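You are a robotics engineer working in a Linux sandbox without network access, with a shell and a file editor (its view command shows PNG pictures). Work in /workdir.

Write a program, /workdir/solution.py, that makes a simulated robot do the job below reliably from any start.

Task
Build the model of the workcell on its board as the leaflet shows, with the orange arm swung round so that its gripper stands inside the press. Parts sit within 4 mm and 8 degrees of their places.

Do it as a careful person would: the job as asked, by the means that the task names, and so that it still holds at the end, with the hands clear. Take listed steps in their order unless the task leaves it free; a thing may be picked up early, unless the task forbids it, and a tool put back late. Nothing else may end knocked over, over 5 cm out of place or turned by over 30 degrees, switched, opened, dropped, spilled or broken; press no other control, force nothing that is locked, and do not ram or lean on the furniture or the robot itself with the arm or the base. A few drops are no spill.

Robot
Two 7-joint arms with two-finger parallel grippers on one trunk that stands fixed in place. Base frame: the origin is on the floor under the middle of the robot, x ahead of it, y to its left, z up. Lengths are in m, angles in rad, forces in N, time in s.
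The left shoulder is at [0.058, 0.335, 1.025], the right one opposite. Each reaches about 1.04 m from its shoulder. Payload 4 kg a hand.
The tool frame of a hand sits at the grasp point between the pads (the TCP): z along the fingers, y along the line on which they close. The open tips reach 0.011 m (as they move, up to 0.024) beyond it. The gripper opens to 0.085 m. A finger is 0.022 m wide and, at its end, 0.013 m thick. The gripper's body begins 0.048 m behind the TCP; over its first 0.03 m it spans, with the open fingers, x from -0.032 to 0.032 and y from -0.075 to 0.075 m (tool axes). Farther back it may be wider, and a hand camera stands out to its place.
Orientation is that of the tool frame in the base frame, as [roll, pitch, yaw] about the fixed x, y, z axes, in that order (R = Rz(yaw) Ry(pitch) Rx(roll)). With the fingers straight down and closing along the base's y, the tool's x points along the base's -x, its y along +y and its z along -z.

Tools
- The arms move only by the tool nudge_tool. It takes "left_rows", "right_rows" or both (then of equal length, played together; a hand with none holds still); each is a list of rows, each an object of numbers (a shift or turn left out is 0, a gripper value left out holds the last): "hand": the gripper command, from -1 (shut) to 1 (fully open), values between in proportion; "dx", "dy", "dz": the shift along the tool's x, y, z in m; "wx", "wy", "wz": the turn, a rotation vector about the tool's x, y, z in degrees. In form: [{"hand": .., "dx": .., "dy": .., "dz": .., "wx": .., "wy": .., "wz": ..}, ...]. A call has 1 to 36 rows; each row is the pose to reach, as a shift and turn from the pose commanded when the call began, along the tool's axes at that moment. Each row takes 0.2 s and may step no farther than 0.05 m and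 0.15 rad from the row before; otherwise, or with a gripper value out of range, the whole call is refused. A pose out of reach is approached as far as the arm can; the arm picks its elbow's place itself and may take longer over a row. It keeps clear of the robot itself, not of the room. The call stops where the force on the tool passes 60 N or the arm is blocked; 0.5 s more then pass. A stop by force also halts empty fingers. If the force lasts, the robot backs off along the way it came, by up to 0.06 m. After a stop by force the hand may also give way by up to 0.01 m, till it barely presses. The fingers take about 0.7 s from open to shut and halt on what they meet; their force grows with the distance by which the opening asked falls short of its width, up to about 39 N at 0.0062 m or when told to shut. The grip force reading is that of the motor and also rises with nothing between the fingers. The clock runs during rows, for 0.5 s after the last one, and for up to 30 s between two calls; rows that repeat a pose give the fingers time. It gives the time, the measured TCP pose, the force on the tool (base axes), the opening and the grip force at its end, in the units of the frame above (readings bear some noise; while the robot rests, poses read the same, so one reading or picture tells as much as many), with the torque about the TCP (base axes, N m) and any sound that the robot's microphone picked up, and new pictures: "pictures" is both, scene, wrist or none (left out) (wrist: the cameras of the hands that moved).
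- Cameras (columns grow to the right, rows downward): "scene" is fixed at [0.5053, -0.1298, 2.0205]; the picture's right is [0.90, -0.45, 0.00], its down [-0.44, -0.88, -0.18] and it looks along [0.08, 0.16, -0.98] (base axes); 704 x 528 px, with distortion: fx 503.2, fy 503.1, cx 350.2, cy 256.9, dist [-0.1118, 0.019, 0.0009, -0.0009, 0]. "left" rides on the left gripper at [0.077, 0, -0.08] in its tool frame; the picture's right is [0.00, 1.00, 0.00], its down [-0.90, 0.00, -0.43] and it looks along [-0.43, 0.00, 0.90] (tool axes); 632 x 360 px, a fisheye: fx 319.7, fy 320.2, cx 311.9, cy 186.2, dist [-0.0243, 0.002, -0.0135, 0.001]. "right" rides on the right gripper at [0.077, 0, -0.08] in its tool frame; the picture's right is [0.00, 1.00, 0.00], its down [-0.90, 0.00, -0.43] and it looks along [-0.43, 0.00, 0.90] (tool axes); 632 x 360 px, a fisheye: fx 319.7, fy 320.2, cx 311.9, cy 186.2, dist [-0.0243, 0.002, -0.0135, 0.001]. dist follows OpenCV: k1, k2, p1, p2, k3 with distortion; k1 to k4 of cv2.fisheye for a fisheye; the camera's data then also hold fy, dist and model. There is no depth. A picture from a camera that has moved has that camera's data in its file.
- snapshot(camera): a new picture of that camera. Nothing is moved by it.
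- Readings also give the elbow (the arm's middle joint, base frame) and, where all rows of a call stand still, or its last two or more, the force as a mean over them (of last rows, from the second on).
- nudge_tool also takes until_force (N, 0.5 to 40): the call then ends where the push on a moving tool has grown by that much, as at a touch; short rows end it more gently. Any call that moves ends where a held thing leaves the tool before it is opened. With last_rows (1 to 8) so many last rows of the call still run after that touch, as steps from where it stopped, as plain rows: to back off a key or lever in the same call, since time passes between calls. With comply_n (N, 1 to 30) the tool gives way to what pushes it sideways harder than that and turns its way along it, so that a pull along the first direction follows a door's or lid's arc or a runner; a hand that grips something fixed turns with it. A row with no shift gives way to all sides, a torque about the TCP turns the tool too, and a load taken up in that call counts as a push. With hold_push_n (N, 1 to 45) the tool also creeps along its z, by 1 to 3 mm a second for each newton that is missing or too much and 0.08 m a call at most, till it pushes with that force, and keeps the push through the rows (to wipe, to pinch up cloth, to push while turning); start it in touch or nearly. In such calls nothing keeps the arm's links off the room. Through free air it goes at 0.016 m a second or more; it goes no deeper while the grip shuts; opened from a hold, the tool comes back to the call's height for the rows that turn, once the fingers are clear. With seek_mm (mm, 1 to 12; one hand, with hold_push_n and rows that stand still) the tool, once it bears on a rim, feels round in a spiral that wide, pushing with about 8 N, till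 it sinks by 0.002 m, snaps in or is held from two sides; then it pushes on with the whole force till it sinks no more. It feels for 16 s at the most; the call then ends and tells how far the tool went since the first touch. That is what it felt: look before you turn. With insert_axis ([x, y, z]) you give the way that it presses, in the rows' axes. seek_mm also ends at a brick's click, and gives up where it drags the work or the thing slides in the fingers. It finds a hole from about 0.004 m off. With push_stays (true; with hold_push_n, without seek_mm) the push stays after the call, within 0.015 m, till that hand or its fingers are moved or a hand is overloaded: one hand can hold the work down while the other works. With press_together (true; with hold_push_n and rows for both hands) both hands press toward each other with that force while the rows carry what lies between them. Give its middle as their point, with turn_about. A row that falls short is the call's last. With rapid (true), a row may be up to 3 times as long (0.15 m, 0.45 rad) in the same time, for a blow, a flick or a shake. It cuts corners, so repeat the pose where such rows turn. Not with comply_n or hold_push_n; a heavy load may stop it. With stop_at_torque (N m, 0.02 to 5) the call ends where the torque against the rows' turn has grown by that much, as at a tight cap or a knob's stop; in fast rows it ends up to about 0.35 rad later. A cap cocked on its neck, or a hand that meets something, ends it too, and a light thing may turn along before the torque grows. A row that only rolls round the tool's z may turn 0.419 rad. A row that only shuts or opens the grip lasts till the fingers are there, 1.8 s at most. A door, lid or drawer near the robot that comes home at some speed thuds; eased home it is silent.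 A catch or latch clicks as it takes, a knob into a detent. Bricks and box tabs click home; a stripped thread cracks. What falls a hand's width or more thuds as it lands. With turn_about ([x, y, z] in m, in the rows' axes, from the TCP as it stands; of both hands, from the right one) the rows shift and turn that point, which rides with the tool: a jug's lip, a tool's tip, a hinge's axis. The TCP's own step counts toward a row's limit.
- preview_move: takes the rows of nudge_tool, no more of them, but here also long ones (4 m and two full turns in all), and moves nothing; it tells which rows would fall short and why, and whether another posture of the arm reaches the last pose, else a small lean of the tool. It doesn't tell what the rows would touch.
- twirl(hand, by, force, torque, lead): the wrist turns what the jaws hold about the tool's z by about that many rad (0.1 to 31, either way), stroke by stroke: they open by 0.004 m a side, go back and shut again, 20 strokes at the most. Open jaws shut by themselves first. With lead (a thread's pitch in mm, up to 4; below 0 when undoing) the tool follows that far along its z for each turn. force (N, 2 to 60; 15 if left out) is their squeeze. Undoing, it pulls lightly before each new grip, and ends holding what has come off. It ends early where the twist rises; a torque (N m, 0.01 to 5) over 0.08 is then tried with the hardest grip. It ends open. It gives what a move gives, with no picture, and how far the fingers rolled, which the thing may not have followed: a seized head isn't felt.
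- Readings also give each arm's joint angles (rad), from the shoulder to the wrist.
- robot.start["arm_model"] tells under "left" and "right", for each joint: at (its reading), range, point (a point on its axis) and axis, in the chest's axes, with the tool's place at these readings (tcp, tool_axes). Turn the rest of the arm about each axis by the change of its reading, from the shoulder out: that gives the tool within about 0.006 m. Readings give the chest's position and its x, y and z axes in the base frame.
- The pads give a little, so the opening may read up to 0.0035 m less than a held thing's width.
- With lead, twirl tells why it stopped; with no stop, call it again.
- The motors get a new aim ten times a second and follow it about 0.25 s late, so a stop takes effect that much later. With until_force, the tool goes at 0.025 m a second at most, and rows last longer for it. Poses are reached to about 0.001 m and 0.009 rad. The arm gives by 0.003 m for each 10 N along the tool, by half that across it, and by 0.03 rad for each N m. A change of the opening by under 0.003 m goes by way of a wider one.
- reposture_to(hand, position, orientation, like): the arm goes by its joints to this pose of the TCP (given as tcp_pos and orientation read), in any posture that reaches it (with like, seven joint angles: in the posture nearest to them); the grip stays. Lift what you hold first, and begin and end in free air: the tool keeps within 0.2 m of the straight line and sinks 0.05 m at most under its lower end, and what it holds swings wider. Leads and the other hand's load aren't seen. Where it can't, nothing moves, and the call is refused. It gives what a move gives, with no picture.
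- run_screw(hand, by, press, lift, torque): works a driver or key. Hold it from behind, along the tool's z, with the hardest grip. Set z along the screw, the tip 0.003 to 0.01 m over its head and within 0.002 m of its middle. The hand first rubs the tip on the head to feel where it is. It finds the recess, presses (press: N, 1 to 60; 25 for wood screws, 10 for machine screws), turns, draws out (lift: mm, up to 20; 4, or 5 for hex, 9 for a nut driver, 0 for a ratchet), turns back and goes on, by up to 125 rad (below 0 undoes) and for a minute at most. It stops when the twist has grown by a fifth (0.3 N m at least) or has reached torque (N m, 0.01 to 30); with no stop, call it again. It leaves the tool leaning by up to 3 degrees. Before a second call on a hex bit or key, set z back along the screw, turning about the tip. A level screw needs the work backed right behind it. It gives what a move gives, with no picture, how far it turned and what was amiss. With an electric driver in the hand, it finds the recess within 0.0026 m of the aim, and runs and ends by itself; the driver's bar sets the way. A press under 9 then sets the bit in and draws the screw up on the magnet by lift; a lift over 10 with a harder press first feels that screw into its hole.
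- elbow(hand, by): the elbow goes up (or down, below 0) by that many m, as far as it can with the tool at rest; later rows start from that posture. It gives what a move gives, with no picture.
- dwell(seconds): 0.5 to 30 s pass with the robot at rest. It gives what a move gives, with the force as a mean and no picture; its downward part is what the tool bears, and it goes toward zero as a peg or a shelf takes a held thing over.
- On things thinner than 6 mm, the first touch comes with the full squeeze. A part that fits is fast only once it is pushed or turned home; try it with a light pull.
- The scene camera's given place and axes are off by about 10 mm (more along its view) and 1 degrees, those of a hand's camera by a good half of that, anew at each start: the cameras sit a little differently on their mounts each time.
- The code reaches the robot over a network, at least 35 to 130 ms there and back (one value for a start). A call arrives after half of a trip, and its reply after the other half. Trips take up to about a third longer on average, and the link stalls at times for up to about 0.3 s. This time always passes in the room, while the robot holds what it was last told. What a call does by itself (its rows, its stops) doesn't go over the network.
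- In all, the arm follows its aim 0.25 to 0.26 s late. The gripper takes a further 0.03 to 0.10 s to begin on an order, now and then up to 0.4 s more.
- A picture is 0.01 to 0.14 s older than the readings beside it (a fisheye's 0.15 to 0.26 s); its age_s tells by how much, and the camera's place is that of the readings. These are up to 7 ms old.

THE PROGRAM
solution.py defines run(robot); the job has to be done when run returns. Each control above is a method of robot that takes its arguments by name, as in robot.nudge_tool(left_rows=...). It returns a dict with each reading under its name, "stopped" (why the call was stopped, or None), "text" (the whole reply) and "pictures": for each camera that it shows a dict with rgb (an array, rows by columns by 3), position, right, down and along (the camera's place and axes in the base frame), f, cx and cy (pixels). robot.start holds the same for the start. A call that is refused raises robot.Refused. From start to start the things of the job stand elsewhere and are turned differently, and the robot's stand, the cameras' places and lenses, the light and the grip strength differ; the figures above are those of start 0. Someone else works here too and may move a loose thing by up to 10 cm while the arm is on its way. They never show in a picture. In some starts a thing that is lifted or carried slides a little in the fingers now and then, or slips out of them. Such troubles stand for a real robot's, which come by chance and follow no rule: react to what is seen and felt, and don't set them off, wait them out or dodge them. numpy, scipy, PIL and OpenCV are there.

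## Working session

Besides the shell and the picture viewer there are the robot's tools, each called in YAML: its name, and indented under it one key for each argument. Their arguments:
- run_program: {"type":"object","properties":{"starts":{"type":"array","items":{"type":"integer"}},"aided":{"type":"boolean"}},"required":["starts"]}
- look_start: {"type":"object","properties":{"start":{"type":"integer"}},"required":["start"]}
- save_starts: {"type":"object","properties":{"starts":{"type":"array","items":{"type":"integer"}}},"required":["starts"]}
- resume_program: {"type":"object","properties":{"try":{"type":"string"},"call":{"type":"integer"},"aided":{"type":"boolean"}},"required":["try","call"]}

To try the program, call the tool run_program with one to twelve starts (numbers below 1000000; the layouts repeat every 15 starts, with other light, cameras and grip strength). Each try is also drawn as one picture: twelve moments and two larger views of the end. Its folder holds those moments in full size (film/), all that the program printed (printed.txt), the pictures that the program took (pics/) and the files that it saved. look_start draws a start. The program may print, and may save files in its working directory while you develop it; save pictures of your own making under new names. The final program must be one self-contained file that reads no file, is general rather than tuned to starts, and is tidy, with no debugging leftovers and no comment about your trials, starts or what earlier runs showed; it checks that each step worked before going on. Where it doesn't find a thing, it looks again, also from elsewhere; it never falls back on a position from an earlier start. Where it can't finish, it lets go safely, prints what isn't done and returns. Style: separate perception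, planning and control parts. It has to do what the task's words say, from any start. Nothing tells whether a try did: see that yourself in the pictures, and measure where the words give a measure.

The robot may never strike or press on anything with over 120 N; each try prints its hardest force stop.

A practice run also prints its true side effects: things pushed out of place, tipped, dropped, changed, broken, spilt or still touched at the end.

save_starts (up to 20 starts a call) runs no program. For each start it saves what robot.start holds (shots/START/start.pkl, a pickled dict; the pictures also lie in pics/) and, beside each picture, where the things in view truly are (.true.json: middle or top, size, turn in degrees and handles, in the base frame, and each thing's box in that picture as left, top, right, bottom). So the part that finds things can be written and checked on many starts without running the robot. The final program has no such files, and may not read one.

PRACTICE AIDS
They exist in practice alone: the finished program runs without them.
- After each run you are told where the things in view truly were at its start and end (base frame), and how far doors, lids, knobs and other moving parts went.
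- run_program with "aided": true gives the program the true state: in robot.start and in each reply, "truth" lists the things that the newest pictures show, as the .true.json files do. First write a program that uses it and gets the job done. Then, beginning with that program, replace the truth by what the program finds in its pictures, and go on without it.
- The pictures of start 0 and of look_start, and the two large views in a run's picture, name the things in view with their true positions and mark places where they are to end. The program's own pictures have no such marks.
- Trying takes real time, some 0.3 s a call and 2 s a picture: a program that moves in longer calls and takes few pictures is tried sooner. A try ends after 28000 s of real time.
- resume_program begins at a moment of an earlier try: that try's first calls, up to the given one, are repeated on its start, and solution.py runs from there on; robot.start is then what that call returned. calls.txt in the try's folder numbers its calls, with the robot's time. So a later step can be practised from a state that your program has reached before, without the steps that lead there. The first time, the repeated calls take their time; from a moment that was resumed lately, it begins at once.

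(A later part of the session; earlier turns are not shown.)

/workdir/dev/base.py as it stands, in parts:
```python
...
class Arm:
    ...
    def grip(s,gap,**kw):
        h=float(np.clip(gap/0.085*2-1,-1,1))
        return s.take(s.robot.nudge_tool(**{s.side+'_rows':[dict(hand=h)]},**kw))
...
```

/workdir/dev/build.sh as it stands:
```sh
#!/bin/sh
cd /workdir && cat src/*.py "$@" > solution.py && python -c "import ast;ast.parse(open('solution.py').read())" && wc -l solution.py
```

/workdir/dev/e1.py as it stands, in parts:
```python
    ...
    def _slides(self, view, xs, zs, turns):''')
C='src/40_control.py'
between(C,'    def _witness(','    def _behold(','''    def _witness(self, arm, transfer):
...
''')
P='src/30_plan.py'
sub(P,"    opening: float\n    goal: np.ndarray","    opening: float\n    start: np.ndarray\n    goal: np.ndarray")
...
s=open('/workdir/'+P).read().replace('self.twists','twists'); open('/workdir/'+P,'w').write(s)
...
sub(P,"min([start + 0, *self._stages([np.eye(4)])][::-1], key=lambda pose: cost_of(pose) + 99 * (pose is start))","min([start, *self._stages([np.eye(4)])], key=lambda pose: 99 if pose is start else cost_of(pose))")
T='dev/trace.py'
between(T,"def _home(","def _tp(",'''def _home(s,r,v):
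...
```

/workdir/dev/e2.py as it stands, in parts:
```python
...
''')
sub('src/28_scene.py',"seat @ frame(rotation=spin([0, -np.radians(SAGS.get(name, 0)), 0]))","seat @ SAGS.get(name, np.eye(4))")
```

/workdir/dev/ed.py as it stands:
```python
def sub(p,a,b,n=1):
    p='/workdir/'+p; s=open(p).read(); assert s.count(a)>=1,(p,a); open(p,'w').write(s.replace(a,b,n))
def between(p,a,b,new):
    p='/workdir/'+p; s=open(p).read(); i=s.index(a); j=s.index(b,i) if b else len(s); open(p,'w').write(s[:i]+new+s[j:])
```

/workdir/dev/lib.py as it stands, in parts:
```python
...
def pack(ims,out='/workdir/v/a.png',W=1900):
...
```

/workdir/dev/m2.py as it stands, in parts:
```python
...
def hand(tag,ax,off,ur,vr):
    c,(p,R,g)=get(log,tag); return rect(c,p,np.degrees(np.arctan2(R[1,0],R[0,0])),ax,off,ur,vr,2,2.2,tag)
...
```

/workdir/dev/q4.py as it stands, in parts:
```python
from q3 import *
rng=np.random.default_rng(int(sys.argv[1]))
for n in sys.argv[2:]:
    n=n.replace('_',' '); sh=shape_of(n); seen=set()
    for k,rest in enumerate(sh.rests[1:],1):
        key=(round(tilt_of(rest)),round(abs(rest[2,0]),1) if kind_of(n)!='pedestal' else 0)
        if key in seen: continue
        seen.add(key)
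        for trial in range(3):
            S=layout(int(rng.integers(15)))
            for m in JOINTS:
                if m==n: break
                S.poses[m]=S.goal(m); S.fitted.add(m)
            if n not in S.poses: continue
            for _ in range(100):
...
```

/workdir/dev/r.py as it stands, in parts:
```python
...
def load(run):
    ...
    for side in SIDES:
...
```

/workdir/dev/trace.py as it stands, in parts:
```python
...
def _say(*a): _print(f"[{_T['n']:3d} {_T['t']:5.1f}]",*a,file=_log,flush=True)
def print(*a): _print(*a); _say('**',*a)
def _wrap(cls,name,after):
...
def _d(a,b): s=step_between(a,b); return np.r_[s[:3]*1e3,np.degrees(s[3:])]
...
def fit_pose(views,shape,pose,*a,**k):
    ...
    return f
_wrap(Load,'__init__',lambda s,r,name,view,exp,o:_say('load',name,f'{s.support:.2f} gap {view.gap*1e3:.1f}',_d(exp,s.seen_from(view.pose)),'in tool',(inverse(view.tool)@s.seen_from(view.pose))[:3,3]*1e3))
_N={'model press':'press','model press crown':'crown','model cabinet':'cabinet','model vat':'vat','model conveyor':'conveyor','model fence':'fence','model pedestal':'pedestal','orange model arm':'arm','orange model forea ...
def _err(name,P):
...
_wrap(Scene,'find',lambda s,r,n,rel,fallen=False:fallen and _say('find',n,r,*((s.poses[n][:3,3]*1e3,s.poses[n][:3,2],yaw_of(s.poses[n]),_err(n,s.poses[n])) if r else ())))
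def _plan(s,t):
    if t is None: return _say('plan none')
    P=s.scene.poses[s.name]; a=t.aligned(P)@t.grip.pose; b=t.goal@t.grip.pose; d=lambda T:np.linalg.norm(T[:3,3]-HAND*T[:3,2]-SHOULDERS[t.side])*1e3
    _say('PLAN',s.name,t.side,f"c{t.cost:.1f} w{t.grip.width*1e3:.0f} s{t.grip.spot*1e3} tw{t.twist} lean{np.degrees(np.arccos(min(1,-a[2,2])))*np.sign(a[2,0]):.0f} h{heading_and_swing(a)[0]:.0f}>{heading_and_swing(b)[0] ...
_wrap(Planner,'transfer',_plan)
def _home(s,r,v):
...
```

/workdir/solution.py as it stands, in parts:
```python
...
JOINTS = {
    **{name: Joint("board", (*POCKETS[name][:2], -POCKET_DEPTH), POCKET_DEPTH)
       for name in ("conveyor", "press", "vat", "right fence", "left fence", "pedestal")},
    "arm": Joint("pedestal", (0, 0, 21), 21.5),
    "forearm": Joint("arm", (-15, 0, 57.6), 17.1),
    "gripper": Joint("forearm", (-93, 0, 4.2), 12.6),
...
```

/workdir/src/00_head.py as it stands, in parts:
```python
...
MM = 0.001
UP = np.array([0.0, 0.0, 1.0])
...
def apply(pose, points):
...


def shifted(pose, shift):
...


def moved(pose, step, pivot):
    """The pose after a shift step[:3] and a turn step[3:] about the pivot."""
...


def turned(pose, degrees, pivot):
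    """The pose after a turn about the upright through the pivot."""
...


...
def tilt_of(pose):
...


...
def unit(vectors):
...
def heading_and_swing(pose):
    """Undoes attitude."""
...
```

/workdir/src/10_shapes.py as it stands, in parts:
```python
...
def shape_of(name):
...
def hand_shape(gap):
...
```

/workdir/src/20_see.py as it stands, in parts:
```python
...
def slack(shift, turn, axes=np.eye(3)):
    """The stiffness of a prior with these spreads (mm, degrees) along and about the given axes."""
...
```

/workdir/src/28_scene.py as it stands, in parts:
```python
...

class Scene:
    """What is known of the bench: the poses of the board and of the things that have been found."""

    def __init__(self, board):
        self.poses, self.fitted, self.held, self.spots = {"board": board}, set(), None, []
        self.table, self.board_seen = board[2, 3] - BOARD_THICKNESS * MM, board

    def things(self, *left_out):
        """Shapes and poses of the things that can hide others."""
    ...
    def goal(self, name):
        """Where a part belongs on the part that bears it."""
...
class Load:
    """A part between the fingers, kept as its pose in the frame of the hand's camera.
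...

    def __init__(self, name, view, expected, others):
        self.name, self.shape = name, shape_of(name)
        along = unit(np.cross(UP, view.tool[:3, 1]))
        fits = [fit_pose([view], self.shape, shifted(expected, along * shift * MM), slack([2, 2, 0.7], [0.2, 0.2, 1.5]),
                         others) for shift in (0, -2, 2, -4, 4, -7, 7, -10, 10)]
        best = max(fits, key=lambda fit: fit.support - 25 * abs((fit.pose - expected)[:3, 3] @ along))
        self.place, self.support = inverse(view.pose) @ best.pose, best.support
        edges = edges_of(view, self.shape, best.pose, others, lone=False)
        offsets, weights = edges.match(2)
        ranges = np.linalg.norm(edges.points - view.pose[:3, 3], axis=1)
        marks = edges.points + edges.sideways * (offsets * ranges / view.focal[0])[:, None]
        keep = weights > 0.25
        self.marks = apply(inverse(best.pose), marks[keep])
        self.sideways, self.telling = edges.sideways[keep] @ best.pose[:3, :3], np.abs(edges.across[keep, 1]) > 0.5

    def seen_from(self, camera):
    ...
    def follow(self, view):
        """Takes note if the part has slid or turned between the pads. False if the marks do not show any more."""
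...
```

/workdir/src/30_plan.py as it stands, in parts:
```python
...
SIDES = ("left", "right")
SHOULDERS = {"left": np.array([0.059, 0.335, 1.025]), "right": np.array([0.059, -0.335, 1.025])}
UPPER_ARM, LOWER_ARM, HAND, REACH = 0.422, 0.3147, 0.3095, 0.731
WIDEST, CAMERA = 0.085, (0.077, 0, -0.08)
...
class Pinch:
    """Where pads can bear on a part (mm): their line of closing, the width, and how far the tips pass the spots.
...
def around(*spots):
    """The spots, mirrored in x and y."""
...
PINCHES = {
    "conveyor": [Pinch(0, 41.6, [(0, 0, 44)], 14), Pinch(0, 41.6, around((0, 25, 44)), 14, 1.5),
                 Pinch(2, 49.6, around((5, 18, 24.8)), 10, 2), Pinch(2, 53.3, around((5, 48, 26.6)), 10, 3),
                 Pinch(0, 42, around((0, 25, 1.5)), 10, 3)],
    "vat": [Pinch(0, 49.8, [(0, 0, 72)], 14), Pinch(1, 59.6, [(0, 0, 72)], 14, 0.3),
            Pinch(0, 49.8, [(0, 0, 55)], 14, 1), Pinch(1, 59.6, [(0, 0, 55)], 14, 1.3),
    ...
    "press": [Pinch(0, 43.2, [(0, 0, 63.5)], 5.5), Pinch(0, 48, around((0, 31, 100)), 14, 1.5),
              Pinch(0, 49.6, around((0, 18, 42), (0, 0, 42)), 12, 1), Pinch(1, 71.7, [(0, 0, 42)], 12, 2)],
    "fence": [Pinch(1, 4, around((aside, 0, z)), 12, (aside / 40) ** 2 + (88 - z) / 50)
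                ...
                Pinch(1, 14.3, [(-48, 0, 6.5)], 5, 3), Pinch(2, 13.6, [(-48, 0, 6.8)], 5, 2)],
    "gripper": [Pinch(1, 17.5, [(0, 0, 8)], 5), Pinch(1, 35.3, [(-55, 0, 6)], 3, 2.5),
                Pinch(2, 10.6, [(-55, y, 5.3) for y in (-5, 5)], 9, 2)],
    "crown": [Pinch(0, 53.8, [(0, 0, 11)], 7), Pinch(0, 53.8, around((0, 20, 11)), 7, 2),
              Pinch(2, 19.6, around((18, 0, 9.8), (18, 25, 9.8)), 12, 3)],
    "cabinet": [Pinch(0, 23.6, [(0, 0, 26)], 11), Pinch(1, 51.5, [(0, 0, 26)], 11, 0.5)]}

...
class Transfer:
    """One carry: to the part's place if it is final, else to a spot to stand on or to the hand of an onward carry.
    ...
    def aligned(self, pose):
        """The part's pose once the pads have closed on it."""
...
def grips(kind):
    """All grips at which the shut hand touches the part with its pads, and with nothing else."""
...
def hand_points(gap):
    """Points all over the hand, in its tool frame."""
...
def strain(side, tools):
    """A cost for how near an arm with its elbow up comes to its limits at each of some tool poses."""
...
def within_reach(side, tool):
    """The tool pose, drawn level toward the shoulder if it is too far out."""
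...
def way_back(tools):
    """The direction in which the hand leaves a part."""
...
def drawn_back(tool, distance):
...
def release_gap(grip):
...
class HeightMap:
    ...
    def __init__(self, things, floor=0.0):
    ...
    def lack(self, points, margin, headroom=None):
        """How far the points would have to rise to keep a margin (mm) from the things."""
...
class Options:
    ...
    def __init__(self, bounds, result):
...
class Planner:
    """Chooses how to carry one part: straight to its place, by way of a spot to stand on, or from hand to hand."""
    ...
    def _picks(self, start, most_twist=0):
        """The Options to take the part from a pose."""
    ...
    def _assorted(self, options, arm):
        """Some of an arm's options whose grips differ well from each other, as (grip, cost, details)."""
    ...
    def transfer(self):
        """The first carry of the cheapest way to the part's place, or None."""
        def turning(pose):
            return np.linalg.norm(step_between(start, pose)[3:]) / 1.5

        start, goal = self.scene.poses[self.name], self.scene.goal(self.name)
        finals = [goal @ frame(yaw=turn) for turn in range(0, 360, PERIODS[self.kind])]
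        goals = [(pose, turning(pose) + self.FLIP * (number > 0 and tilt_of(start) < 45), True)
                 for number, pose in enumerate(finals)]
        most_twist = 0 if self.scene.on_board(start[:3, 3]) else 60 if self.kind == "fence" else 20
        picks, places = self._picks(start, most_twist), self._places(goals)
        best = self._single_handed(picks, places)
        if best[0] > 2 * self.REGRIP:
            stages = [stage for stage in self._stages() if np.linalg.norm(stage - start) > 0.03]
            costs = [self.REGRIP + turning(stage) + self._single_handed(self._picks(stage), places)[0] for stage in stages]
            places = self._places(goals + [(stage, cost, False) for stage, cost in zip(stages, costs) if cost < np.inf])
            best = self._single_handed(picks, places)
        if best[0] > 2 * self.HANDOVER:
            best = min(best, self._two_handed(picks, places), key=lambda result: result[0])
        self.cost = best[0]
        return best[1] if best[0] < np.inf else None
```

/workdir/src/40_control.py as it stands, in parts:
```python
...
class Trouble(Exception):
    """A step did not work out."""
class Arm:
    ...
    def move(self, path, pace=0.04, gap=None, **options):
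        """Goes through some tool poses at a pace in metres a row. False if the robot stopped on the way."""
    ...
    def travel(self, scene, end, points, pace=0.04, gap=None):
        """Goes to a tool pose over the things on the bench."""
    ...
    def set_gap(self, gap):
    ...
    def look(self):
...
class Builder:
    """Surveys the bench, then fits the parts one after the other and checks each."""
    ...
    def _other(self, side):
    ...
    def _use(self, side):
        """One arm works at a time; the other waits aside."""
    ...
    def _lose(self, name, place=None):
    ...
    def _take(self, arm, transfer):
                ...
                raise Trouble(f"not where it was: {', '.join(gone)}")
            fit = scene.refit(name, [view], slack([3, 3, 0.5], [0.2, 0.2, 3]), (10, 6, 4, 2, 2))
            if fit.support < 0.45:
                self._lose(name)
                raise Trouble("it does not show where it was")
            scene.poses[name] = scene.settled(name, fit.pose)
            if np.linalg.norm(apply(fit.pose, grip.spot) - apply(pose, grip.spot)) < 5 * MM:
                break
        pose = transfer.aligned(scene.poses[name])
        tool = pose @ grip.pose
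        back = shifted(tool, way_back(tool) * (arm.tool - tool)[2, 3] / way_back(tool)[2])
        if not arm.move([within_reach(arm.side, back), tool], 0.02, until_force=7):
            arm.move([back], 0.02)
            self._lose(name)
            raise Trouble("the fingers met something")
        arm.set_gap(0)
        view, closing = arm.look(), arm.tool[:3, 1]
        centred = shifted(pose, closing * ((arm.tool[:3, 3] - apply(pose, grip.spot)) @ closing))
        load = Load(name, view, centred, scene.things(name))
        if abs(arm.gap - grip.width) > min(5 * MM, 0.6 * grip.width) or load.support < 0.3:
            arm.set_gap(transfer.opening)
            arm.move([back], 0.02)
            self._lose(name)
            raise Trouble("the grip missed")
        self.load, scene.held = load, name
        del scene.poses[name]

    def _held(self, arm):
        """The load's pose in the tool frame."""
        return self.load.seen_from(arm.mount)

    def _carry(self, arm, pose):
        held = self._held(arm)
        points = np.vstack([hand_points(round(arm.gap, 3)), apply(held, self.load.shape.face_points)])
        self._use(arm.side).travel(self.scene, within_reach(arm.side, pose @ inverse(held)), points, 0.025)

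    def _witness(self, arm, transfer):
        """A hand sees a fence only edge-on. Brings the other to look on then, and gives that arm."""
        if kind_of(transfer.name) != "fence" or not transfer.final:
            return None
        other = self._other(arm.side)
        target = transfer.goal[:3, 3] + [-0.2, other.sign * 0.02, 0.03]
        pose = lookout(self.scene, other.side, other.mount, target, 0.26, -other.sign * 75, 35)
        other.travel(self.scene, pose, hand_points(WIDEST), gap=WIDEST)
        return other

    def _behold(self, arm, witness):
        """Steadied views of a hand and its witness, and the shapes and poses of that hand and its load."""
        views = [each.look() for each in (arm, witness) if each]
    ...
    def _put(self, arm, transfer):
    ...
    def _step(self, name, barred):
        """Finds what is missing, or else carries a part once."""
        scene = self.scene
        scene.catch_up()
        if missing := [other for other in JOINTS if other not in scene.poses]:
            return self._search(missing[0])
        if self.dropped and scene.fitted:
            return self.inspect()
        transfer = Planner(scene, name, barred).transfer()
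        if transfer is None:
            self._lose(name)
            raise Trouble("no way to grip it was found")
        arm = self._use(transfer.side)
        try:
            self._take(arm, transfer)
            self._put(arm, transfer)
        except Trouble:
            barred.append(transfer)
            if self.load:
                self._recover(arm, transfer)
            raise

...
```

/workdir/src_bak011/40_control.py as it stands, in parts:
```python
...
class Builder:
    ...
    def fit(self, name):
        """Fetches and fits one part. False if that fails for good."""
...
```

```bash
cd /workdir; ls shots | head -30; ls shots/0/pics; head -c 1500 shots/0/pics/*scene*.true.json; sed -n 1,12p dev/q1.py | head -3
```

```text
0
1
10
11
12
13
14
2
3
4
5
6
7
8
9
000_left.json
000_left.png
000_left.true.json
000_right.json
000_right.png
000_right.true.json
000_scene.json
000_scene.png
000_scene.true.json
{"time_s": 0.0, "things": [{"name": "model press", "centre": [0.74, 0.423, 0.8], "size": [0.054, 0.076, 0.121], "yaw": -82.0, "tilt": 0, "foot_top_z": [0.74, 0.861], "box": [313, 86, 347, 135]}, {"name": "model press crown", "centre": [0.608, 0.517, 0.75], "size": [0.054, 0.08, 0.02], "yaw": -55.0, "tilt": 0, "foot_top_z": [0.74, 0.76], "box": [258, 92, 288, 127]}, {"name": "model cabinet", "centre": [0.59, 0.399, 0.76], "size": [0.024, 0.052, 0.04], "yaw": -61.0, "tilt": 0, "foot_top_z": [0.74, 0.78], "box": [273, 135, 293, 159]}, {"name": "model vat", "centre": [0.739, 0.533, 0.789], "size": [0.05, 0.06, 0.098], "yaw": -76.0, "tilt": 0, "foot_top_z": [0.74, 0.838], "box": [296, 57, 327, 99]}, {"name": "model conveyor", "centre": [0.635, -0.348, 0.767], "size": [0.042, 0.181, 0.054], "yaw": -105.0, "tilt": 0, "foot_top_z": [0.74, 0.794], "box": [390, 382, 467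, 416]}, {"name": "model fence", "centre": [0.853, 0.43, 0.79], "size": [0.09, 0.014, 0.1], "yaw": -97.0, "tilt": 0, "foot_top_z": [0.74, 0.84], "box": [358, 69, 375, 116]}, {"name": "model fence", "centre": [0.835, -0.199, 0.79], "size": [0.09, 0.014, 0.1], "yaw": -78.0, "tilt": 0, "foot_top_z": [0.74, 0.84], "box": [456, 291, 492, 325]}, {"name": "model pedestal", "centre": [0.586, -0.149, 0.761], "size": [0.044, 0.044, 0.043], "yaw": -88.0, "tilt": 0, "foot_top_z": [0.74, 0.783], "box": [362, 323, 386, 347]}, {"name": "orange model arm", "centre": [0.62, -0.217, 0.777], "size": [0.043, 0.038, 0.075], "yaw": -68.0, "tifrom lib import *
def layout(k):
    T={}
```

```bash
cd /workdir/dev && python - <<'E'
from lib import *
ims=[]
for k in range(15):
    im=np.array(Image.open(f'/workdir/shots/{k}/pics/000_scene.png').convert('RGB'))[:500,150:620]; ims.append(cv2.resize(im,None,fx=.8,fy=.8,interpolation=cv2.INTER_AREA))
pack(ims,W=1910)
E
```

```text
(no output)
```

View /workdir/v/a.png

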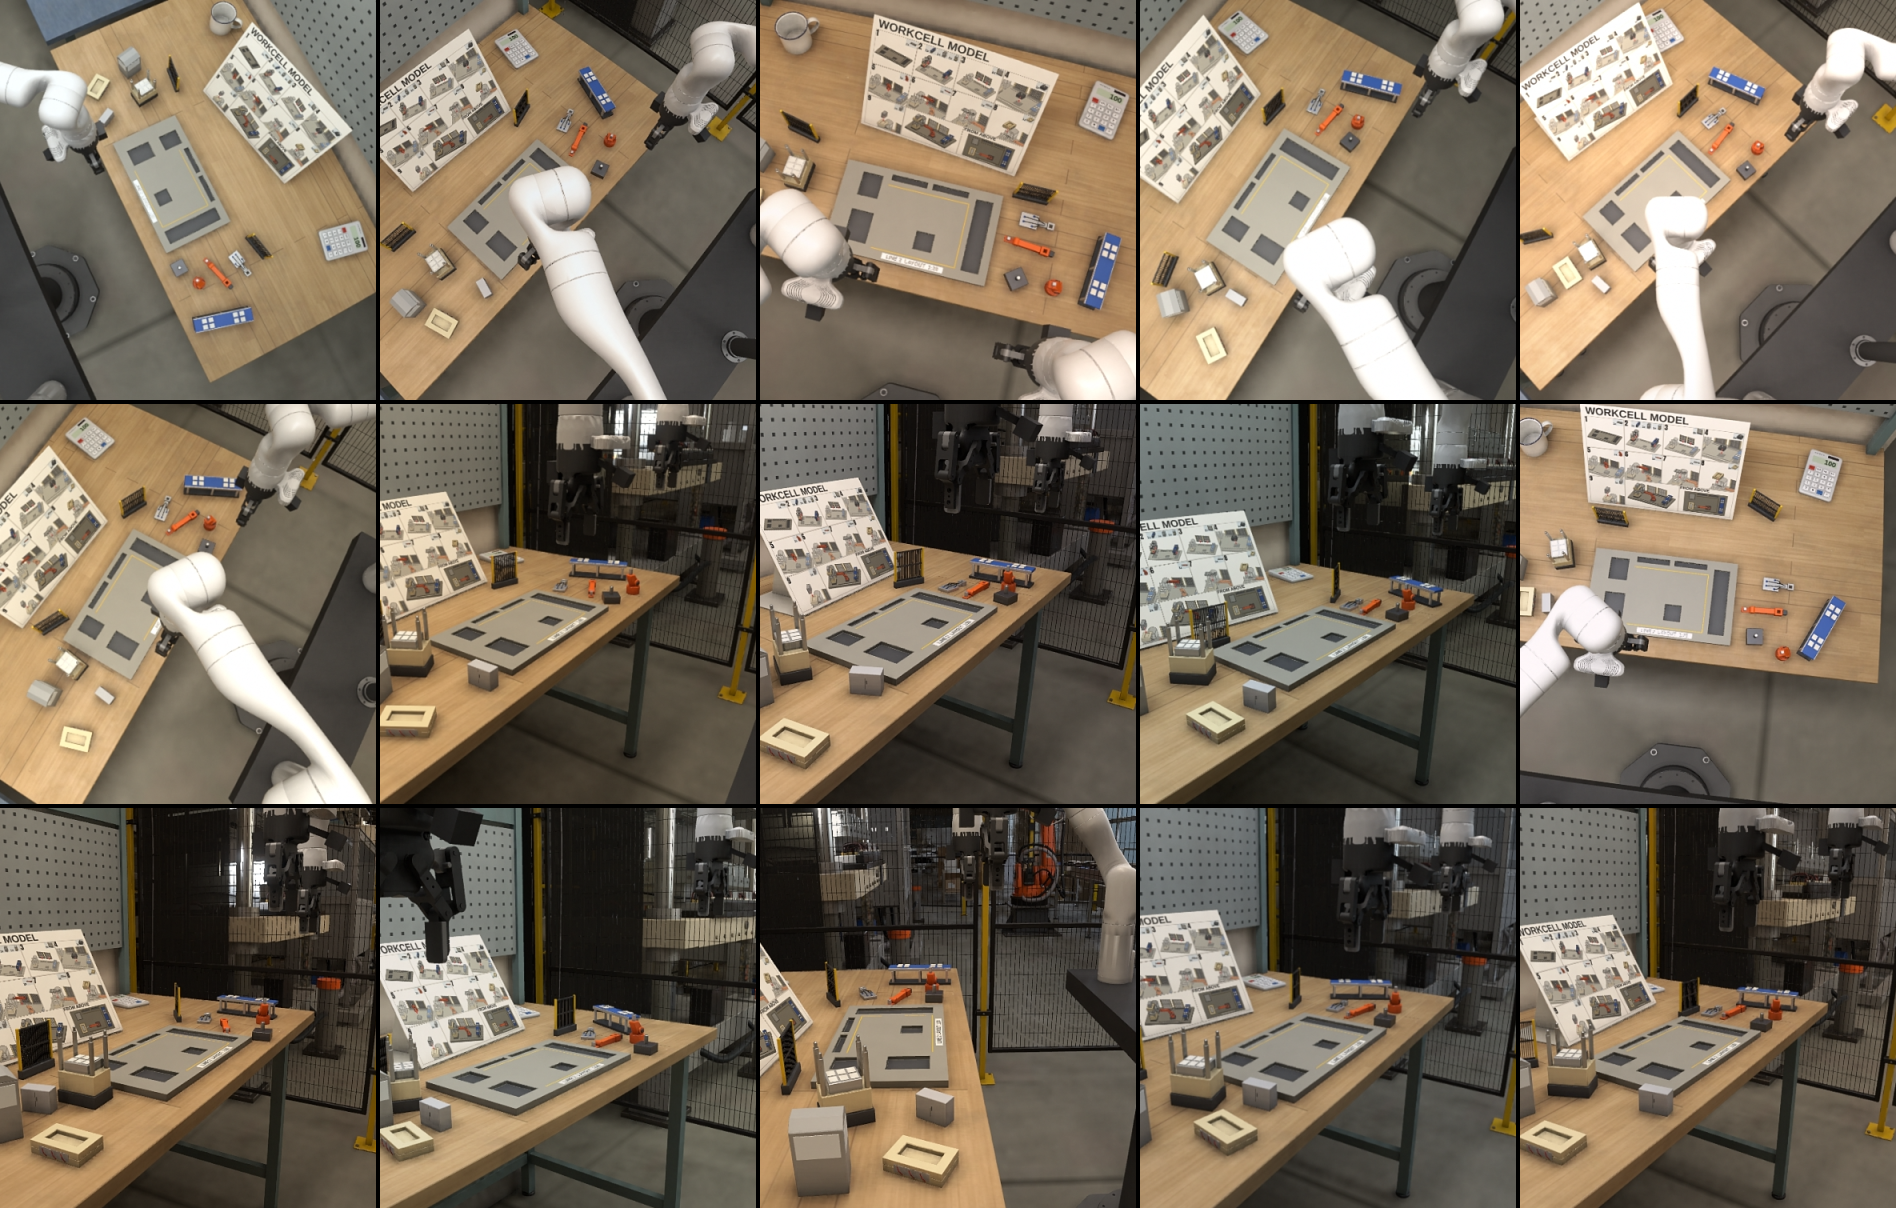

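```bash
cd /workdir/dev && python - <<'E'
from ed import *
P='src/30_plan.py'
sub(P,'''Pinch(1, 71.7, [(0, 0, 42)], 12, 2)],''','''Pinch(1, 71.7, [(0, 0, 42)], 12, 2),
              Pinch(1, 70, around((20, 0, 90)), 10, 2)],''')
sub(P,'''Pinch(1, 35.3, [(-55, 0, 6)], 3, 2.5),
''','''Pinch(1, 35.3, [(-55, 0, 4.5)], 3, 2.5, 8),
''')
sub(P,'''Pinch(1, 51.5, [(0, 0, 26)], 11, 0.5)]}''','''Pinch(1, 51.5, [(0, 0, 26)], 11, 0.5),
                Pinch(1, 51.5, around((4, 0, 14), (4, 0, 26)), 8, 2), Pinch(2, 39.5, around((4, 12, 20)), 8, 3)]}''')
sub(P,'(number > 0 and tilt_of(start) < 45)','(number > 0 and tilt_of(start) < 135)')
C='src/40_control.py'
between(C,'        pose = transfer.aligned(scene.poses[name])\n','    def _held(self','''        pose = transfer.aligned(scene.poses[name])
        tool = pose @ grip.pose
        back = shifted(tool, way_back(tool) * (arm.tool - tool)[2, 3] / way_back(tool)[2])
        try:
            self._close_in(arm, transfer, within_reach(arm.side, back), tool)
        except Trouble:
            self._lose(name)
            raise
        del scene.poses[name]
        self._hold(arm, transfer, pose, slack([2, 2, 0.7], [0.2, 0.2, 1.5]))

    def _close_in(self, arm, transfer, back, tool):
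        """Goes in to a part and shuts the hand. Comes out again if that does not hold it."""
        if not arm.move([back, tool], 0.02, until_force=7):
            arm.move([back], 0.02)
            raise Trouble("the fingers met something")
        arm.set_gap(0)
        if abs(arm.gap - transfer.grip.width) > min(5 * MM, 0.6 * transfer.grip.width):
            arm.set_gap(transfer.opening)
            arm.move([back], 0.02)
            raise Trouble("the grip missed")

    def _hold(self, arm, transfer, pose, stiffness):
        """Sees how a part has come to lie between the pads, from its pose before they shut."""
        view, closing = arm.look(), arm.tool[:3, 1]
        centred = shifted(pose, closing * ((arm.tool[:3, 3] - apply(pose, transfer.grip.spot)) @ closing))
        self.load, self.scene.held = Load(transfer.name, view, centred, stiffness, self.scene.things()), transfer.name

    def _hand_over(self, giver, transfer):
        """Holds the load up and lets the other hand take it."""
        taker, onward, shape = self._other(giver.side), transfer.onward, self.load.shape
        self._carry(giver, transfer.goal)
        view = giver.look()
        if not self.load.follow(view) or giver.gap < transfer.grip.width / 2:
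            raise Trouble("it is not in the hand as it was")
        pose = self.load.seen_from(view.pose)
        taker.travel(self.scene, drawn_back(pose @ onward.grip.pose, 0.11), hand_points(WIDEST), gap=onward.opening)
        for distance in (0.07, 0.045):
            taker.move([drawn_back(pose @ onward.grip.pose, distance)], 0.02)
            pose = locate(taker.look(), shape, pose, giver.tool, [(hand_shape(round(giver.gap, 3)), giver.tool)])
        tool = pose @ onward.grip.pose
        self._close_in(taker, onward, drawn_back(tool, 0.045), tool)
        giver.set_gap(release_gap(transfer.grip))
        giver.move([drawn_back(giver.tool, 0.08)], 0.015)
        self._hold(taker, onward, pose, slack([2, 1, 2], [1, 1.5, 1], taker.tool[:3, :3]))

''')
sub(C,'''            self._take(arm, transfer)
            self._put(arm, transfer)
''','''            self._take(arm, transfer)
            if transfer.onward:
                self._hand_over(arm, transfer)
                arm, transfer = self._other(arm.side), transfer.onward
            self._put(arm, transfer)
''')
S='src/28_scene.py'
between(S,'    def __init__(self, name, view, expected, others):','        self.place, self.support','''    def __init__(self, name, view, expected, stiffness, others):
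        self.name, self.shape = name, shape_of(name)
        along = unit(np.cross(UP, view.tool[:3, 1]))
        fits = [fit_pose([view], self.shape, shifted(expected, along * shift * MM), stiffness, others)
                for shift in (0, -2, 2, -4, 4, -7, 7, -10, 10)]
        best = max(fits, key=lambda fit: fit.support - 25 * abs((fit.pose - expected)[:3, 3] @ along))
''')
sub(S,'''class Scene:''','''def locate(view, shape, pose, holder, others):
    """The pose of a part that another hand holds, which may sag or have turned in that hand's grip."""
    turns = [np.zeros(3), *np.radians(5) * np.vstack([np.eye(3), -np.eye(3)])]
    starts = [moved(pose, np.r_[0, 0, 0, holder[:3, :3] @ turn], holder[:3, 3]) for turn in turns]
    fits = [fit_pose([view], shape, start, slack(1.5, 1.5), others, (10, 6, 4, 2, 2)) for start in starts]
    best = max(fits, key=lambda fit: fit.support - 0.08 * (fit is not fits[0]))
    return best.pose if best.support > 0.45 else pose


class Scene:''')
E
cat > mess.py <<'E'

_rng=np.random.default_rng(7); _messed=set(); _stp=Builder._step
def _step(s,name,barred):
    sc=s.scene
    if name in MESS and name not in _messed and all(n in sc.poses for n in JOINTS):
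        _messed.add(name); rng=np.random.default_rng(int(sc.poses[name][0,3]*1e3)+SEED)
        P=Planner(sc,name); start=sc.poses[name]; sh=shape_of(name); best=None
        picks=P._picks(start,60 if 'fence' in name else 20)
        opts=[(a,*o) for a in range(2) for o in P._assorted(picks,a)]; opts.sort(key=lambda o:o[2]); opts=opts[:8]
        for _ in range(3000):
            a,g,c,d=opts[rng.integers(len(opts))]; ax=rng.uniform(0,2*np.pi); ang=np.radians(rng.uniform(*MESS[name]))
            mid=apply(start,sh.middle); G=moved(turned(start,d['twist'],mid),np.r_[-0.04*(mid[0]>0.8),0,0,ang*np.cos(ax),ang*np.sin(ax),0],mid)
            pts=np.vstack([apply(G,sh.points),apply(G@g.pose,hand_points(WIDEST))]); G=shifted(G,UP*max(P.floor.lack(pts,22),P.clutter.lack(pts,22)))
            if apply(G,sh.corners)[:,2].min()<sc.table+0.05 and strain(SIDES[a],G@g.pose)<4: best=Transfer(name,SIDES[a],g,goal=G,**d); break
        if best:
            arm=s._use(best.side); s._take(arm,best); s._carry(arm,best.goal); arm.set_gap(min(best.grip.width+0.04,WIDEST)); _say('MESSED',name,round(np.degrees(ang)))
            s.load=sc.held=None; s._lose(name,arm.tool[:3,3]); arm.move([within_reach(arm.side,shifted(arm.tool,way_back(arm.tool)*0.06))],0.015); return
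    return _stp(s,name,barred)
Builder._step=_step
Builder.ATTEMPTS=9
SEED=0
MESS={n:(55,110) for n in ('conveyor','press','vat','right fence','left fence','pedestal','arm','forearm','gripper','crown','cabinet')}
E
python - <<'E'
from ed import *
T='dev/trace.py'
sub(T,"lambda s,r,name,view,exp,o:_say","lambda s,r,name,view,exp,st,o:_say")
between(T,'def _plan(s,t):',"_wrap(Planner,'transfer'",'''def _desc(t,P):
    a=t.aligned(P)@t.grip.pose; b=t.goal@t.grip.pose; d=lambda T:np.linalg.norm(T[:3,3]-HAND*T[:3,2]-SHOULDERS[t.side])*1e3; ln=lambda T:np.degrees(np.arccos(min(1,-T[2,2])))*np.sign(T[2,0])
    return f"{t.side} c0 w{t.grip.width*1e3:.0f} s{t.grip.spot*1e3} tw{t.twist} lean{ln(a):.0f}>{ln(b):.0f} h{heading_and_swing(a)[0]:.0f}>{heading_and_swing(b)[0]:.0f} r{d(a):.0f}>{d(b):.0f} final {t.final}"+(' => '+_desc(t.onward,t.goal) if t.onward else '')
def _plan(s,t):
    if t is None: return _say('plan none')
    _say('PLAN',s.name,_desc(t,s.scene.poses[s.name]).replace('c0',f'c{s.cost:.1f}',1))
_loc=locate
def locate(view,shape,pose,*a):
    r=_loc(view,shape,pose,*a); _say(' locate',_d(pose,r),_err(_B.load.name,r)); return r
''')
E
cat > q5.py <<'E'
from lib import *
for k in PINCHES:
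    c=collections.Counter((round(g.width*1e3),tuple(np.abs(g.spot*1e3).round().astype(int).tolist())) for g in grips(k)); print(k,dict(c))
E
python q5.py; (timeout 560 python q4.py 0 gripper > /tmp/a.txt 2>&1 & timeout 560 python q4.py 0 press cabinet > /tmp/b.txt 2>&1; wait); cut -c1-110 /tmp/a.txt /tmp/b.txt
```

```text
conveyor {(42, (0, 0, 44)): 42, (42, (0, 25, 44)): 86, (50, (5, 18, 25)): 144, (53, (5, 48, 27)): 268, (42, (0, 25, 2)): 94}
vat {(50, (0, 0, 72)): 90, (60, (0, 0, 72)): 94, (50, (0, 0, 55)): 46, (60, (0, 0, 55)): 48, (50, (0, 0, 25)): 90, (60, (0, 0, 25)): 94}
press {(43, (0, 0, 64)): 18, (48, (0, 31, 100)): 152, (50, (0, 18, 42)): 56, (50, (0, 0, 42)): 20, (72, (0, 0, 42)): 38, (70, (20, 0, 90)): 140}
fence {(4, (0, 0, 88)): 40, (4, (0, 0, 78)): 30, (4, (15, 0, 88)): 134, (4, (15, 0, 78)): 122, (4, (30, 0, 88)): 152, (4, (30, 0, 78)): 142, (16, (20, 7, 8)): 422, (16, (0, 7, 8)): 216}
pedestal {(44, (0, 0, 16)): 864, (44, (0, 0, 6)): 864}
arm {(18, (11, 0, 50)): 282, (38, (0, 0, 15)): 776}
forearm {(19, (0, 0, 9)): 360, (14, (28, 0, 8)): 240, (14, (48, 0, 7)): 490}
gripper {(18, (0, 0, 8)): 362, (35, (55, 0, 5)): 696, (11, (55, 5, 5)): 708}
crown {(54, (0, 0, 11)): 432, (54, (0, 20, 11)): 708, (20, (18, 25, 10)): 304, (20, (18, 0, 10)): 148}
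cabinet {(24, (0, 0, 26)): 144, (52, (0, 0, 26)): 144, (52, (4, 0, 14)): 864, (52, (4, 0, 26)): 864, (40, (4, 12, 20)): 1728}
gripper 1 (178, np.float64(0.0)) [ 748. -234.] 6 13.9s r c21.2 w35 s[-55, 0, 5] tw0 l23>-72 h6>-73 r621>537 @[
gripper 1 (178, np.float64(0.0)) [ 767. -208.] -142  9.0s r c28.5 w35 s[-55, 0, 5] tw0 l32>-73 h38>-69 r527>46
gripper 1 (178, np.float64(0.0)) [ 729. -242.] -66 11.3s r c21.1 w35 s[-55, 0, 5] tw0 l28>-64 h-66>-80 r656>51
gripper 2 (90, np.float64(0.0)) [ 811. -326.] 12  8.7s r c16.4 w11 s[-55, 5, 5] tw0 l-0>58 h12>150 r702>527 @[
gripper 2 (90, np.float64(0.0)) [ 723. -282.] -165  9.3s r c15.9 w11 s[-55, -5, 5] tw0 l5>-41 h15>-21 r694>638
gripper 2 (90, np.float64(0.0)) [ 823. -226.] 10 11.2s r c16.5 w11 s[-55, 5, 5] tw0 l5>58 h10>153 r691>555 @[6
press 1 (92, np.float64(1.0)) [765. 425.] 6  6.6s l c17.4 w72 s[0, 0, 42] tw0 l2>-27 h6>60 r662>587 @[709, 75,
press 1 (92, np.float64(1.0)) [718. 383.] -142  2.2s l c27.0 w70 s[20, 0, 90] tw0 l33>74 h38>-108 r595>704 @[7
press 1 (92, np.float64(1.0)) [686. 384.] -171  1.6s NONE
press 2 (92, np.float64(0.0)) [656. 369.] 82  2.0s l c17.4 w48 s[0, 31, 100] tw0 l3>59 h-8>-82 r688>634 @[671,
press 2 (92, np.float64(0.0)) [716. 361.] -118  0.7s l c12.7 w48 s[0, 31, 100] tw0 l47>-45 h-28>90 r407>661 ST
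press 2 (92, np.float64(0.0)) [783. 409.] 131  1.8s l c17.4 w50 s[0, 18, 42] tw0 l18>73 h41>-81 r687>620 @[675
press 3 (180, np.float64(0.0)) [771. 420.] 159  1.4s l c19.2 w50 s[0, 18, 42] tw0 l70>-47 h69>70 r639>636 @[71
press 3 (180, np.float64(0.0)) [713. 451.] -2  1.1s l c19.0 w50 s[0, -18, 42] tw0 l70>-40 h88>80 r681>698 @[69
press 3 (180, np.float64(0.0)) [797. 401.] 179  1.2s l c21.5 w50 s[0, 18, 42] tw-20 l70>-47 h69>70 r679>636 @[
cabinet 1 (90, np.float64(1.0)) [605. 382.] -26 39.9s l c9.2 w52 s[4, 0, 26] tw-20 l-35>55 h134>90 r438>689
cabinet 1 (90, np.float64(1.0)) [740. 487.] -7 27.0s l c8.8 w52 s[4, 0, 26] tw-10 l45>-45 h-17>-90 r491>675
cabinet 1 (90, np.float64(1.0)) [567. 356.] -10 25.0s r c8.5 w52 s[4, 0, 26] tw20 l55>-35 h10>-90 r691>710
cabinet 2 (90, np.float64(0.0)) [572. 344.] 84 47.6s l c27.7 w40 s[4, -12, 20] tw0 l-45>-56 h84>17 r610>669 @[
cabinet 2 (90, np.float64(0.0)) [610. 370.] 96 26.9s l c10.2 w24 s[0, 0, 26] tw0 l-20>70 h6>-60 r690>698 STAGE
cabinet 2 (90, np.float64(0.0)) [596. 368.] -87 25.1s r c10.1 w24 s[0, 0, 26] tw10 l60>-30 h13>-60 r689>620 ST
cabinet 3 (180, np.float64(0.0)) [582. 399.] 24 20.4s l c17.9 w24 s[0, 0, 26] tw0 l-0>78 h-66>-2 r529>555 @[67
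cabinet 3 (180, np.float64(0.0)) [621. 374.] 155 22.3s l c18.4 w52 s[-4, 0, 14] tw0 l-25>72 h-25>-56 r683>698 
cabinet 3 (180, np.float64(0.0)) [616. 431.] 93 28.4s l c17.9 w24 s[0, 0, 26] tw0 l-0>78 h3>-2 r567>555 @[678,
```

```bash
cd /workdir/dev && python - <<'E'
from ed import *
P='src/30_plan.py'
sub(P,'(4, 0, 26)), 8, 2), Pinch(2, 39.5, around((4, 12, 20)), 8, 3)]}','(4, 0, 26)), 8, 2, 0), Pinch(2, 39.5, around((4, 12, 20)), 8, 3, 0)]}')
E
cd .. && dev/build.sh dev/trace.py dev/mess.py
```

```text
2054 solution.py
```

run_program:
  starts: [47,48,49,50]
  aided: true

```text
start 47: the program ran to its end; ended at 1553 s after 847 calls; force stops 0; side effects: none; picture: runs/022_start47/film.png
truly, at the start (base frame, m): model press middle [0.731, 0.418, 0.8], turned -93.0 degrees; model press crown middle [0.628, 0.517, 0.75], turned -82.0 degrees; model cabinet middle [0.57, 0.387, 0.76], turned -105.0 degrees; model vat middle [0.75, 0.532, 0.789], turned -104.0 degrees; model conveyor middle [0.669, -0.353, 0.767], turned -98.0 degrees; model fence middle [0.843, 0.444, 0.79], turned -103.0 degrees; model fence middle [0.813, -0.158, 0.79], turned -90.0 degrees; model pedestal middle [0.605, -0.161, 0.761], turned -55.0 degrees; orange model arm middle [0.606, -0.25, 0.777], turned -88.0 degrees; orange model forearm middle [0.692, -0.178, 0.748], turned -96.0 degrees; model gripper middle [0.755, -0.186, 0.746], turned -92.0 degrees; layout board middle [0.685, 0.11, 0.747], turned -90.0 degrees
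truly, at the end (base frame, m): model press middle [0.64, 0.238, 0.806], turned -91.0 degrees; model press crown middle [0.64, 0.238, 0.868], turned -91.0 degrees; model cabinet middle [0.57, 0.386, 0.752], turned -93.0 degrees; model vat middle [0.748, 0.238, 0.795], turned -90.0 degrees; model conveyor middle [0.686, -0.048, 0.773], turned -90.0 degrees; model fence middle [0.78, 0.144, 0.796], turned -90.0 degrees; model fence middle [0.78, 0.04, 0.796], turned -90.0 degrees; model pedestal middle [0.641, 0.075, 0.767], turned -90.0 degrees; orange model arm middle [0.641, 0.078, 0.806], turned -90.0 degrees; orange model forearm middle [0.641, 0.13, 0.832], turned -90.0 degrees; model gripper middle [0.64, 0.218, 0.828], turned -90.0 degrees
vat: it does not show where it was
pedestal: not where it was: arm
forearm: no way to grip it was found
forearm SLID [ 1.14 -0.36 -0.07 -0.98 -1.97 -2.3 ]
cabinet SLID [ 0.02  9.91 -3.86 12.74 -0.03  0.15]
cabinet SLID [ -0.15  -8.73   3.3  -12.44   0.13  -0.19]
cabinet SLID [ 0.05  9.3  -1.49 12.49 -0.01  0.1 ]
cabinet: it does not show in its place
cabinet: it does not show where it was
cabinet: it is out of place
cabinet: it does not go in
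cabinet: it does not show where it was
Stopped: the cabinet could not be fitted
Not fitted: cabinet
cpu 247 MB 515

start 48: the program ran to its end; ended at 252 s after 129 calls; force stops 0; side effects: none; picture: runs/022_start48/film.png
truly, at the start (base frame, m): model press middle [0.727, 0.389, 0.8], turned -117.0 degrees; model press crown middle [0.624, 0.531, 0.75], turned -120.0 degrees; model cabinet middle [0.637, 0.391, 0.76], turned -88.0 degrees; model vat middle [0.764, 0.493, 0.789], turned -128.0 degrees; model conveyor middle [0.65, -0.347, 0.767], turned -73.0 degrees; model fence middle [0.836, 0.434, 0.79], turned -77.0 degrees; model fence middle [0.853, -0.117, 0.79], turned -97.0 degrees; model pedestal middle [0.612, -0.158, 0.761], turned -100.0 degrees; orange model arm middle [0.624, -0.224, 0.777], turned -80.0 degrees; orange model forearm middle [0.702, -0.191, 0.748], turned -98.0 degrees; model gripper middle [0.766, -0.224, 0.746], turned -82.0 degrees; layout board middle [0.685, 0.11, 0.747], turned -90.0 degrees
truly, at the end (base frame, m): model press middle [0.813, 0.422, 0.766], turned 113.0 degrees; model press crown middle [0.624, 0.531, 0.75], turned -120.0 degrees; model cabinet middle [0.637, 0.391, 0.76], turned -88.0 degrees; model vat middle [0.765, 0.499, 0.789], turned -122.0 degrees; model conveyor middle [0.685, -0.048, 0.773], turned -90.0 degrees; model fence middle [0.925, 0.483, 0.745], turned -69.0 degrees; model fence middle [0.853, -0.117, 0.79], turned -97.0 degrees; model pedestal middle [0.612, -0.158, 0.761], turned -100.0 degrees; orange model arm middle [0.624, -0.224, 0.777], turned -80.0 degrees; orange model forearm middle [0.702, -0.191, 0.748], turned -98.0 degrees; model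 gripper middle [0.766, -0.224, 0.746], turned -82.0 degrees
press: no way to grip it was found
press: no way to grip it was found
press: no way to grip it was found
press: no way to grip it was found
Stopped: the press could not be fitted
Not fitted: press, vat, right fence, left fence, pedestal, arm, forearm, gripper, crown, cabinet
cpu 81 MB 462

start 49: the program ran to its end; ended at 1833 s after 992 calls; force stops 0; side effects: none; picture: runs/022_start49/film.png
truly, at the start (base frame, m): model press middle [0.695, 0.365, 0.8], turned -102.0 degrees; model press crown middle [0.704, 0.452, 0.75], turned -100.0 degrees; model cabinet middle [0.609, 0.404, 0.76], turned -87.0 degrees; model vat middle [0.705, 0.54, 0.789], turned -100.0 degrees; model conveyor middle [0.776, -0.33, 0.767], turned -70.0 degrees; model fence middle [0.844, 0.449, 0.79], turned -120.0 degrees; model fence middle [0.837, -0.171, 0.79], turned -88.0 degrees; model pedestal middle [0.558, -0.146, 0.761], turned -97.0 degrees; orange model arm middle [0.583, -0.223, 0.777], turned -76.0 degrees; orange model forearm middle [0.687, -0.171, 0.748], turned -82.0 degrees; model gripper middle [0.751, -0.207, 0.746], turned -93.0 degrees; layout board middle [0.685, 0.11, 0.747], turned -90.0 degrees
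truly, at the end (base frame, m): model press middle [0.641, 0.238, 0.806], turned -90.0 degrees; model press crown middle [0.641, 0.238, 0.868], turned 90.0 degrees; model cabinet middle [0.641, 0.258, 0.89], turned 91.0 degrees; model vat middle [0.747, 0.238, 0.795], turned -89.0 degrees; model conveyor middle [0.686, -0.048, 0.773], turned -90.0 degrees; model fence middle [0.78, 0.145, 0.796], turned -90.0 degrees; model fence middle [0.78, 0.04, 0.796], turned -90.0 degrees; model pedestal middle [0.641, 0.075, 0.767], turned -90.0 degrees; orange model arm middle [0.641, 0.078, 0.806], turned -90.0 degrees; orange model forearm middle [0.641, 0.131, 0.832], turned -90.0 degrees; model gripper middle [0.641, 0.219, 0.828], turned -91.0 degrees
conveyor: the fingers met something
press: stopped in row 3 (left hand): the held thing left the tool; the commanded pose is now the measured one
vat SLID [0.38 0.7  0.31 0.15 0.3  0.1 ]
vat: it does not show where it was
left fence SLID [ 0.66 -0.31 -0.78 -0.37 -1.77  0.45]
forearm SLID [-3.32 -1.17  0.1  -0.27  0.82  1.49]
forearm: it does not show in its place
gripper: stopped in row 3 (right hand): the held thing left the tool; the commanded pose is now the measured one
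reposture left
crown SLID [ 0.14  0.06 -0.19 -0.04  0.83  0.14]
crown: it does not go in
crown: it does not go in
crown: it does not show where it was
crown SLID [-1.37 -0.13  1.35  0.09  3.49  0.28]
cabinet SLID [-0.07  9.11 -1.98 12.62 -0.03 -0.11]
cabinet: it does not show in its place
cabinet: it does not show where it was
cabinet: it does not show where it was
cabinet: it does not show where it was
Stopped: the cabinet could not be fitted
Not fitted: cabinet
cpu 274 MB 487

start 50: the program ran to its end; ended at 452 s after 258 calls; force stops 0; side effects: none; picture: runs/022_start50/film.png
truly, at the start (base frame, m): model press middle [0.736, 0.357, 0.8], turned -97.0 degrees; model press crown middle [0.618, 0.523, 0.75], turned -72.0 degrees; model cabinet middle [0.609, 0.382, 0.76], turned -97.0 degrees; model vat middle [0.75, 0.459, 0.789], turned -86.0 degrees; model conveyor middle [0.654, -0.338, 0.767], turned -64.0 degrees; model fence middle [0.844, 0.285, 0.79], turned -117.0 degrees; model fence middle [0.835, -0.151, 0.79], turned -115.0 degrees; model pedestal middle [0.573, -0.146, 0.761], turned -82.0 degrees; orange model arm middle [0.603, -0.221, 0.777], turned -114.0 degrees; orange model forearm middle [0.679, -0.188, 0.748], turned -114.0 degrees; model gripper middle [0.754, -0.202, 0.746], turned -81.0 degrees; layout board middle [0.685, 0.11, 0.747], turned -90.0 degrees
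truly, at the end (base frame, m): model press middle [0.64, 0.238, 0.806], turned -90.0 degrees; model press crown middle [0.618, 0.523, 0.75], turned -72.0 degrees; model cabinet middle [0.609, 0.382, 0.76], turned -97.0 degrees; model vat middle [0.748, 0.238, 0.795], turned -90.0 degrees; model conveyor middle [0.685, -0.048, 0.773], turned -90.0 degrees; model fence middle [0.844, 0.285, 0.79], turned -117.0 degrees; model fence middle [0.729, -0.181, 0.758], turned 169.0 degrees; model pedestal middle [0.573, -0.146, 0.761], turned -82.0 degrees; orange model arm middle [0.603, -0.221, 0.777], turned -114.0 degrees; orange model forearm middle [0.676, -0.188, 0.748], turned -112.0 degrees; model gripper middle [0.753, -0.214, 0.746], turned -80.0 degrees
vat SLID [ 0.16 -0.88  0.96 -0.21 -0.03  0.05]
right fence: it does not show where it was
right fence: the grip missed
right fence: the grip missed
right fence: the grip missed
Stopped: the right fence could not be fitted
Not fitted: right fence, left fence, pedestal, arm, forearm, gripper, crown, cabinet
cpu 104 MB 485
```

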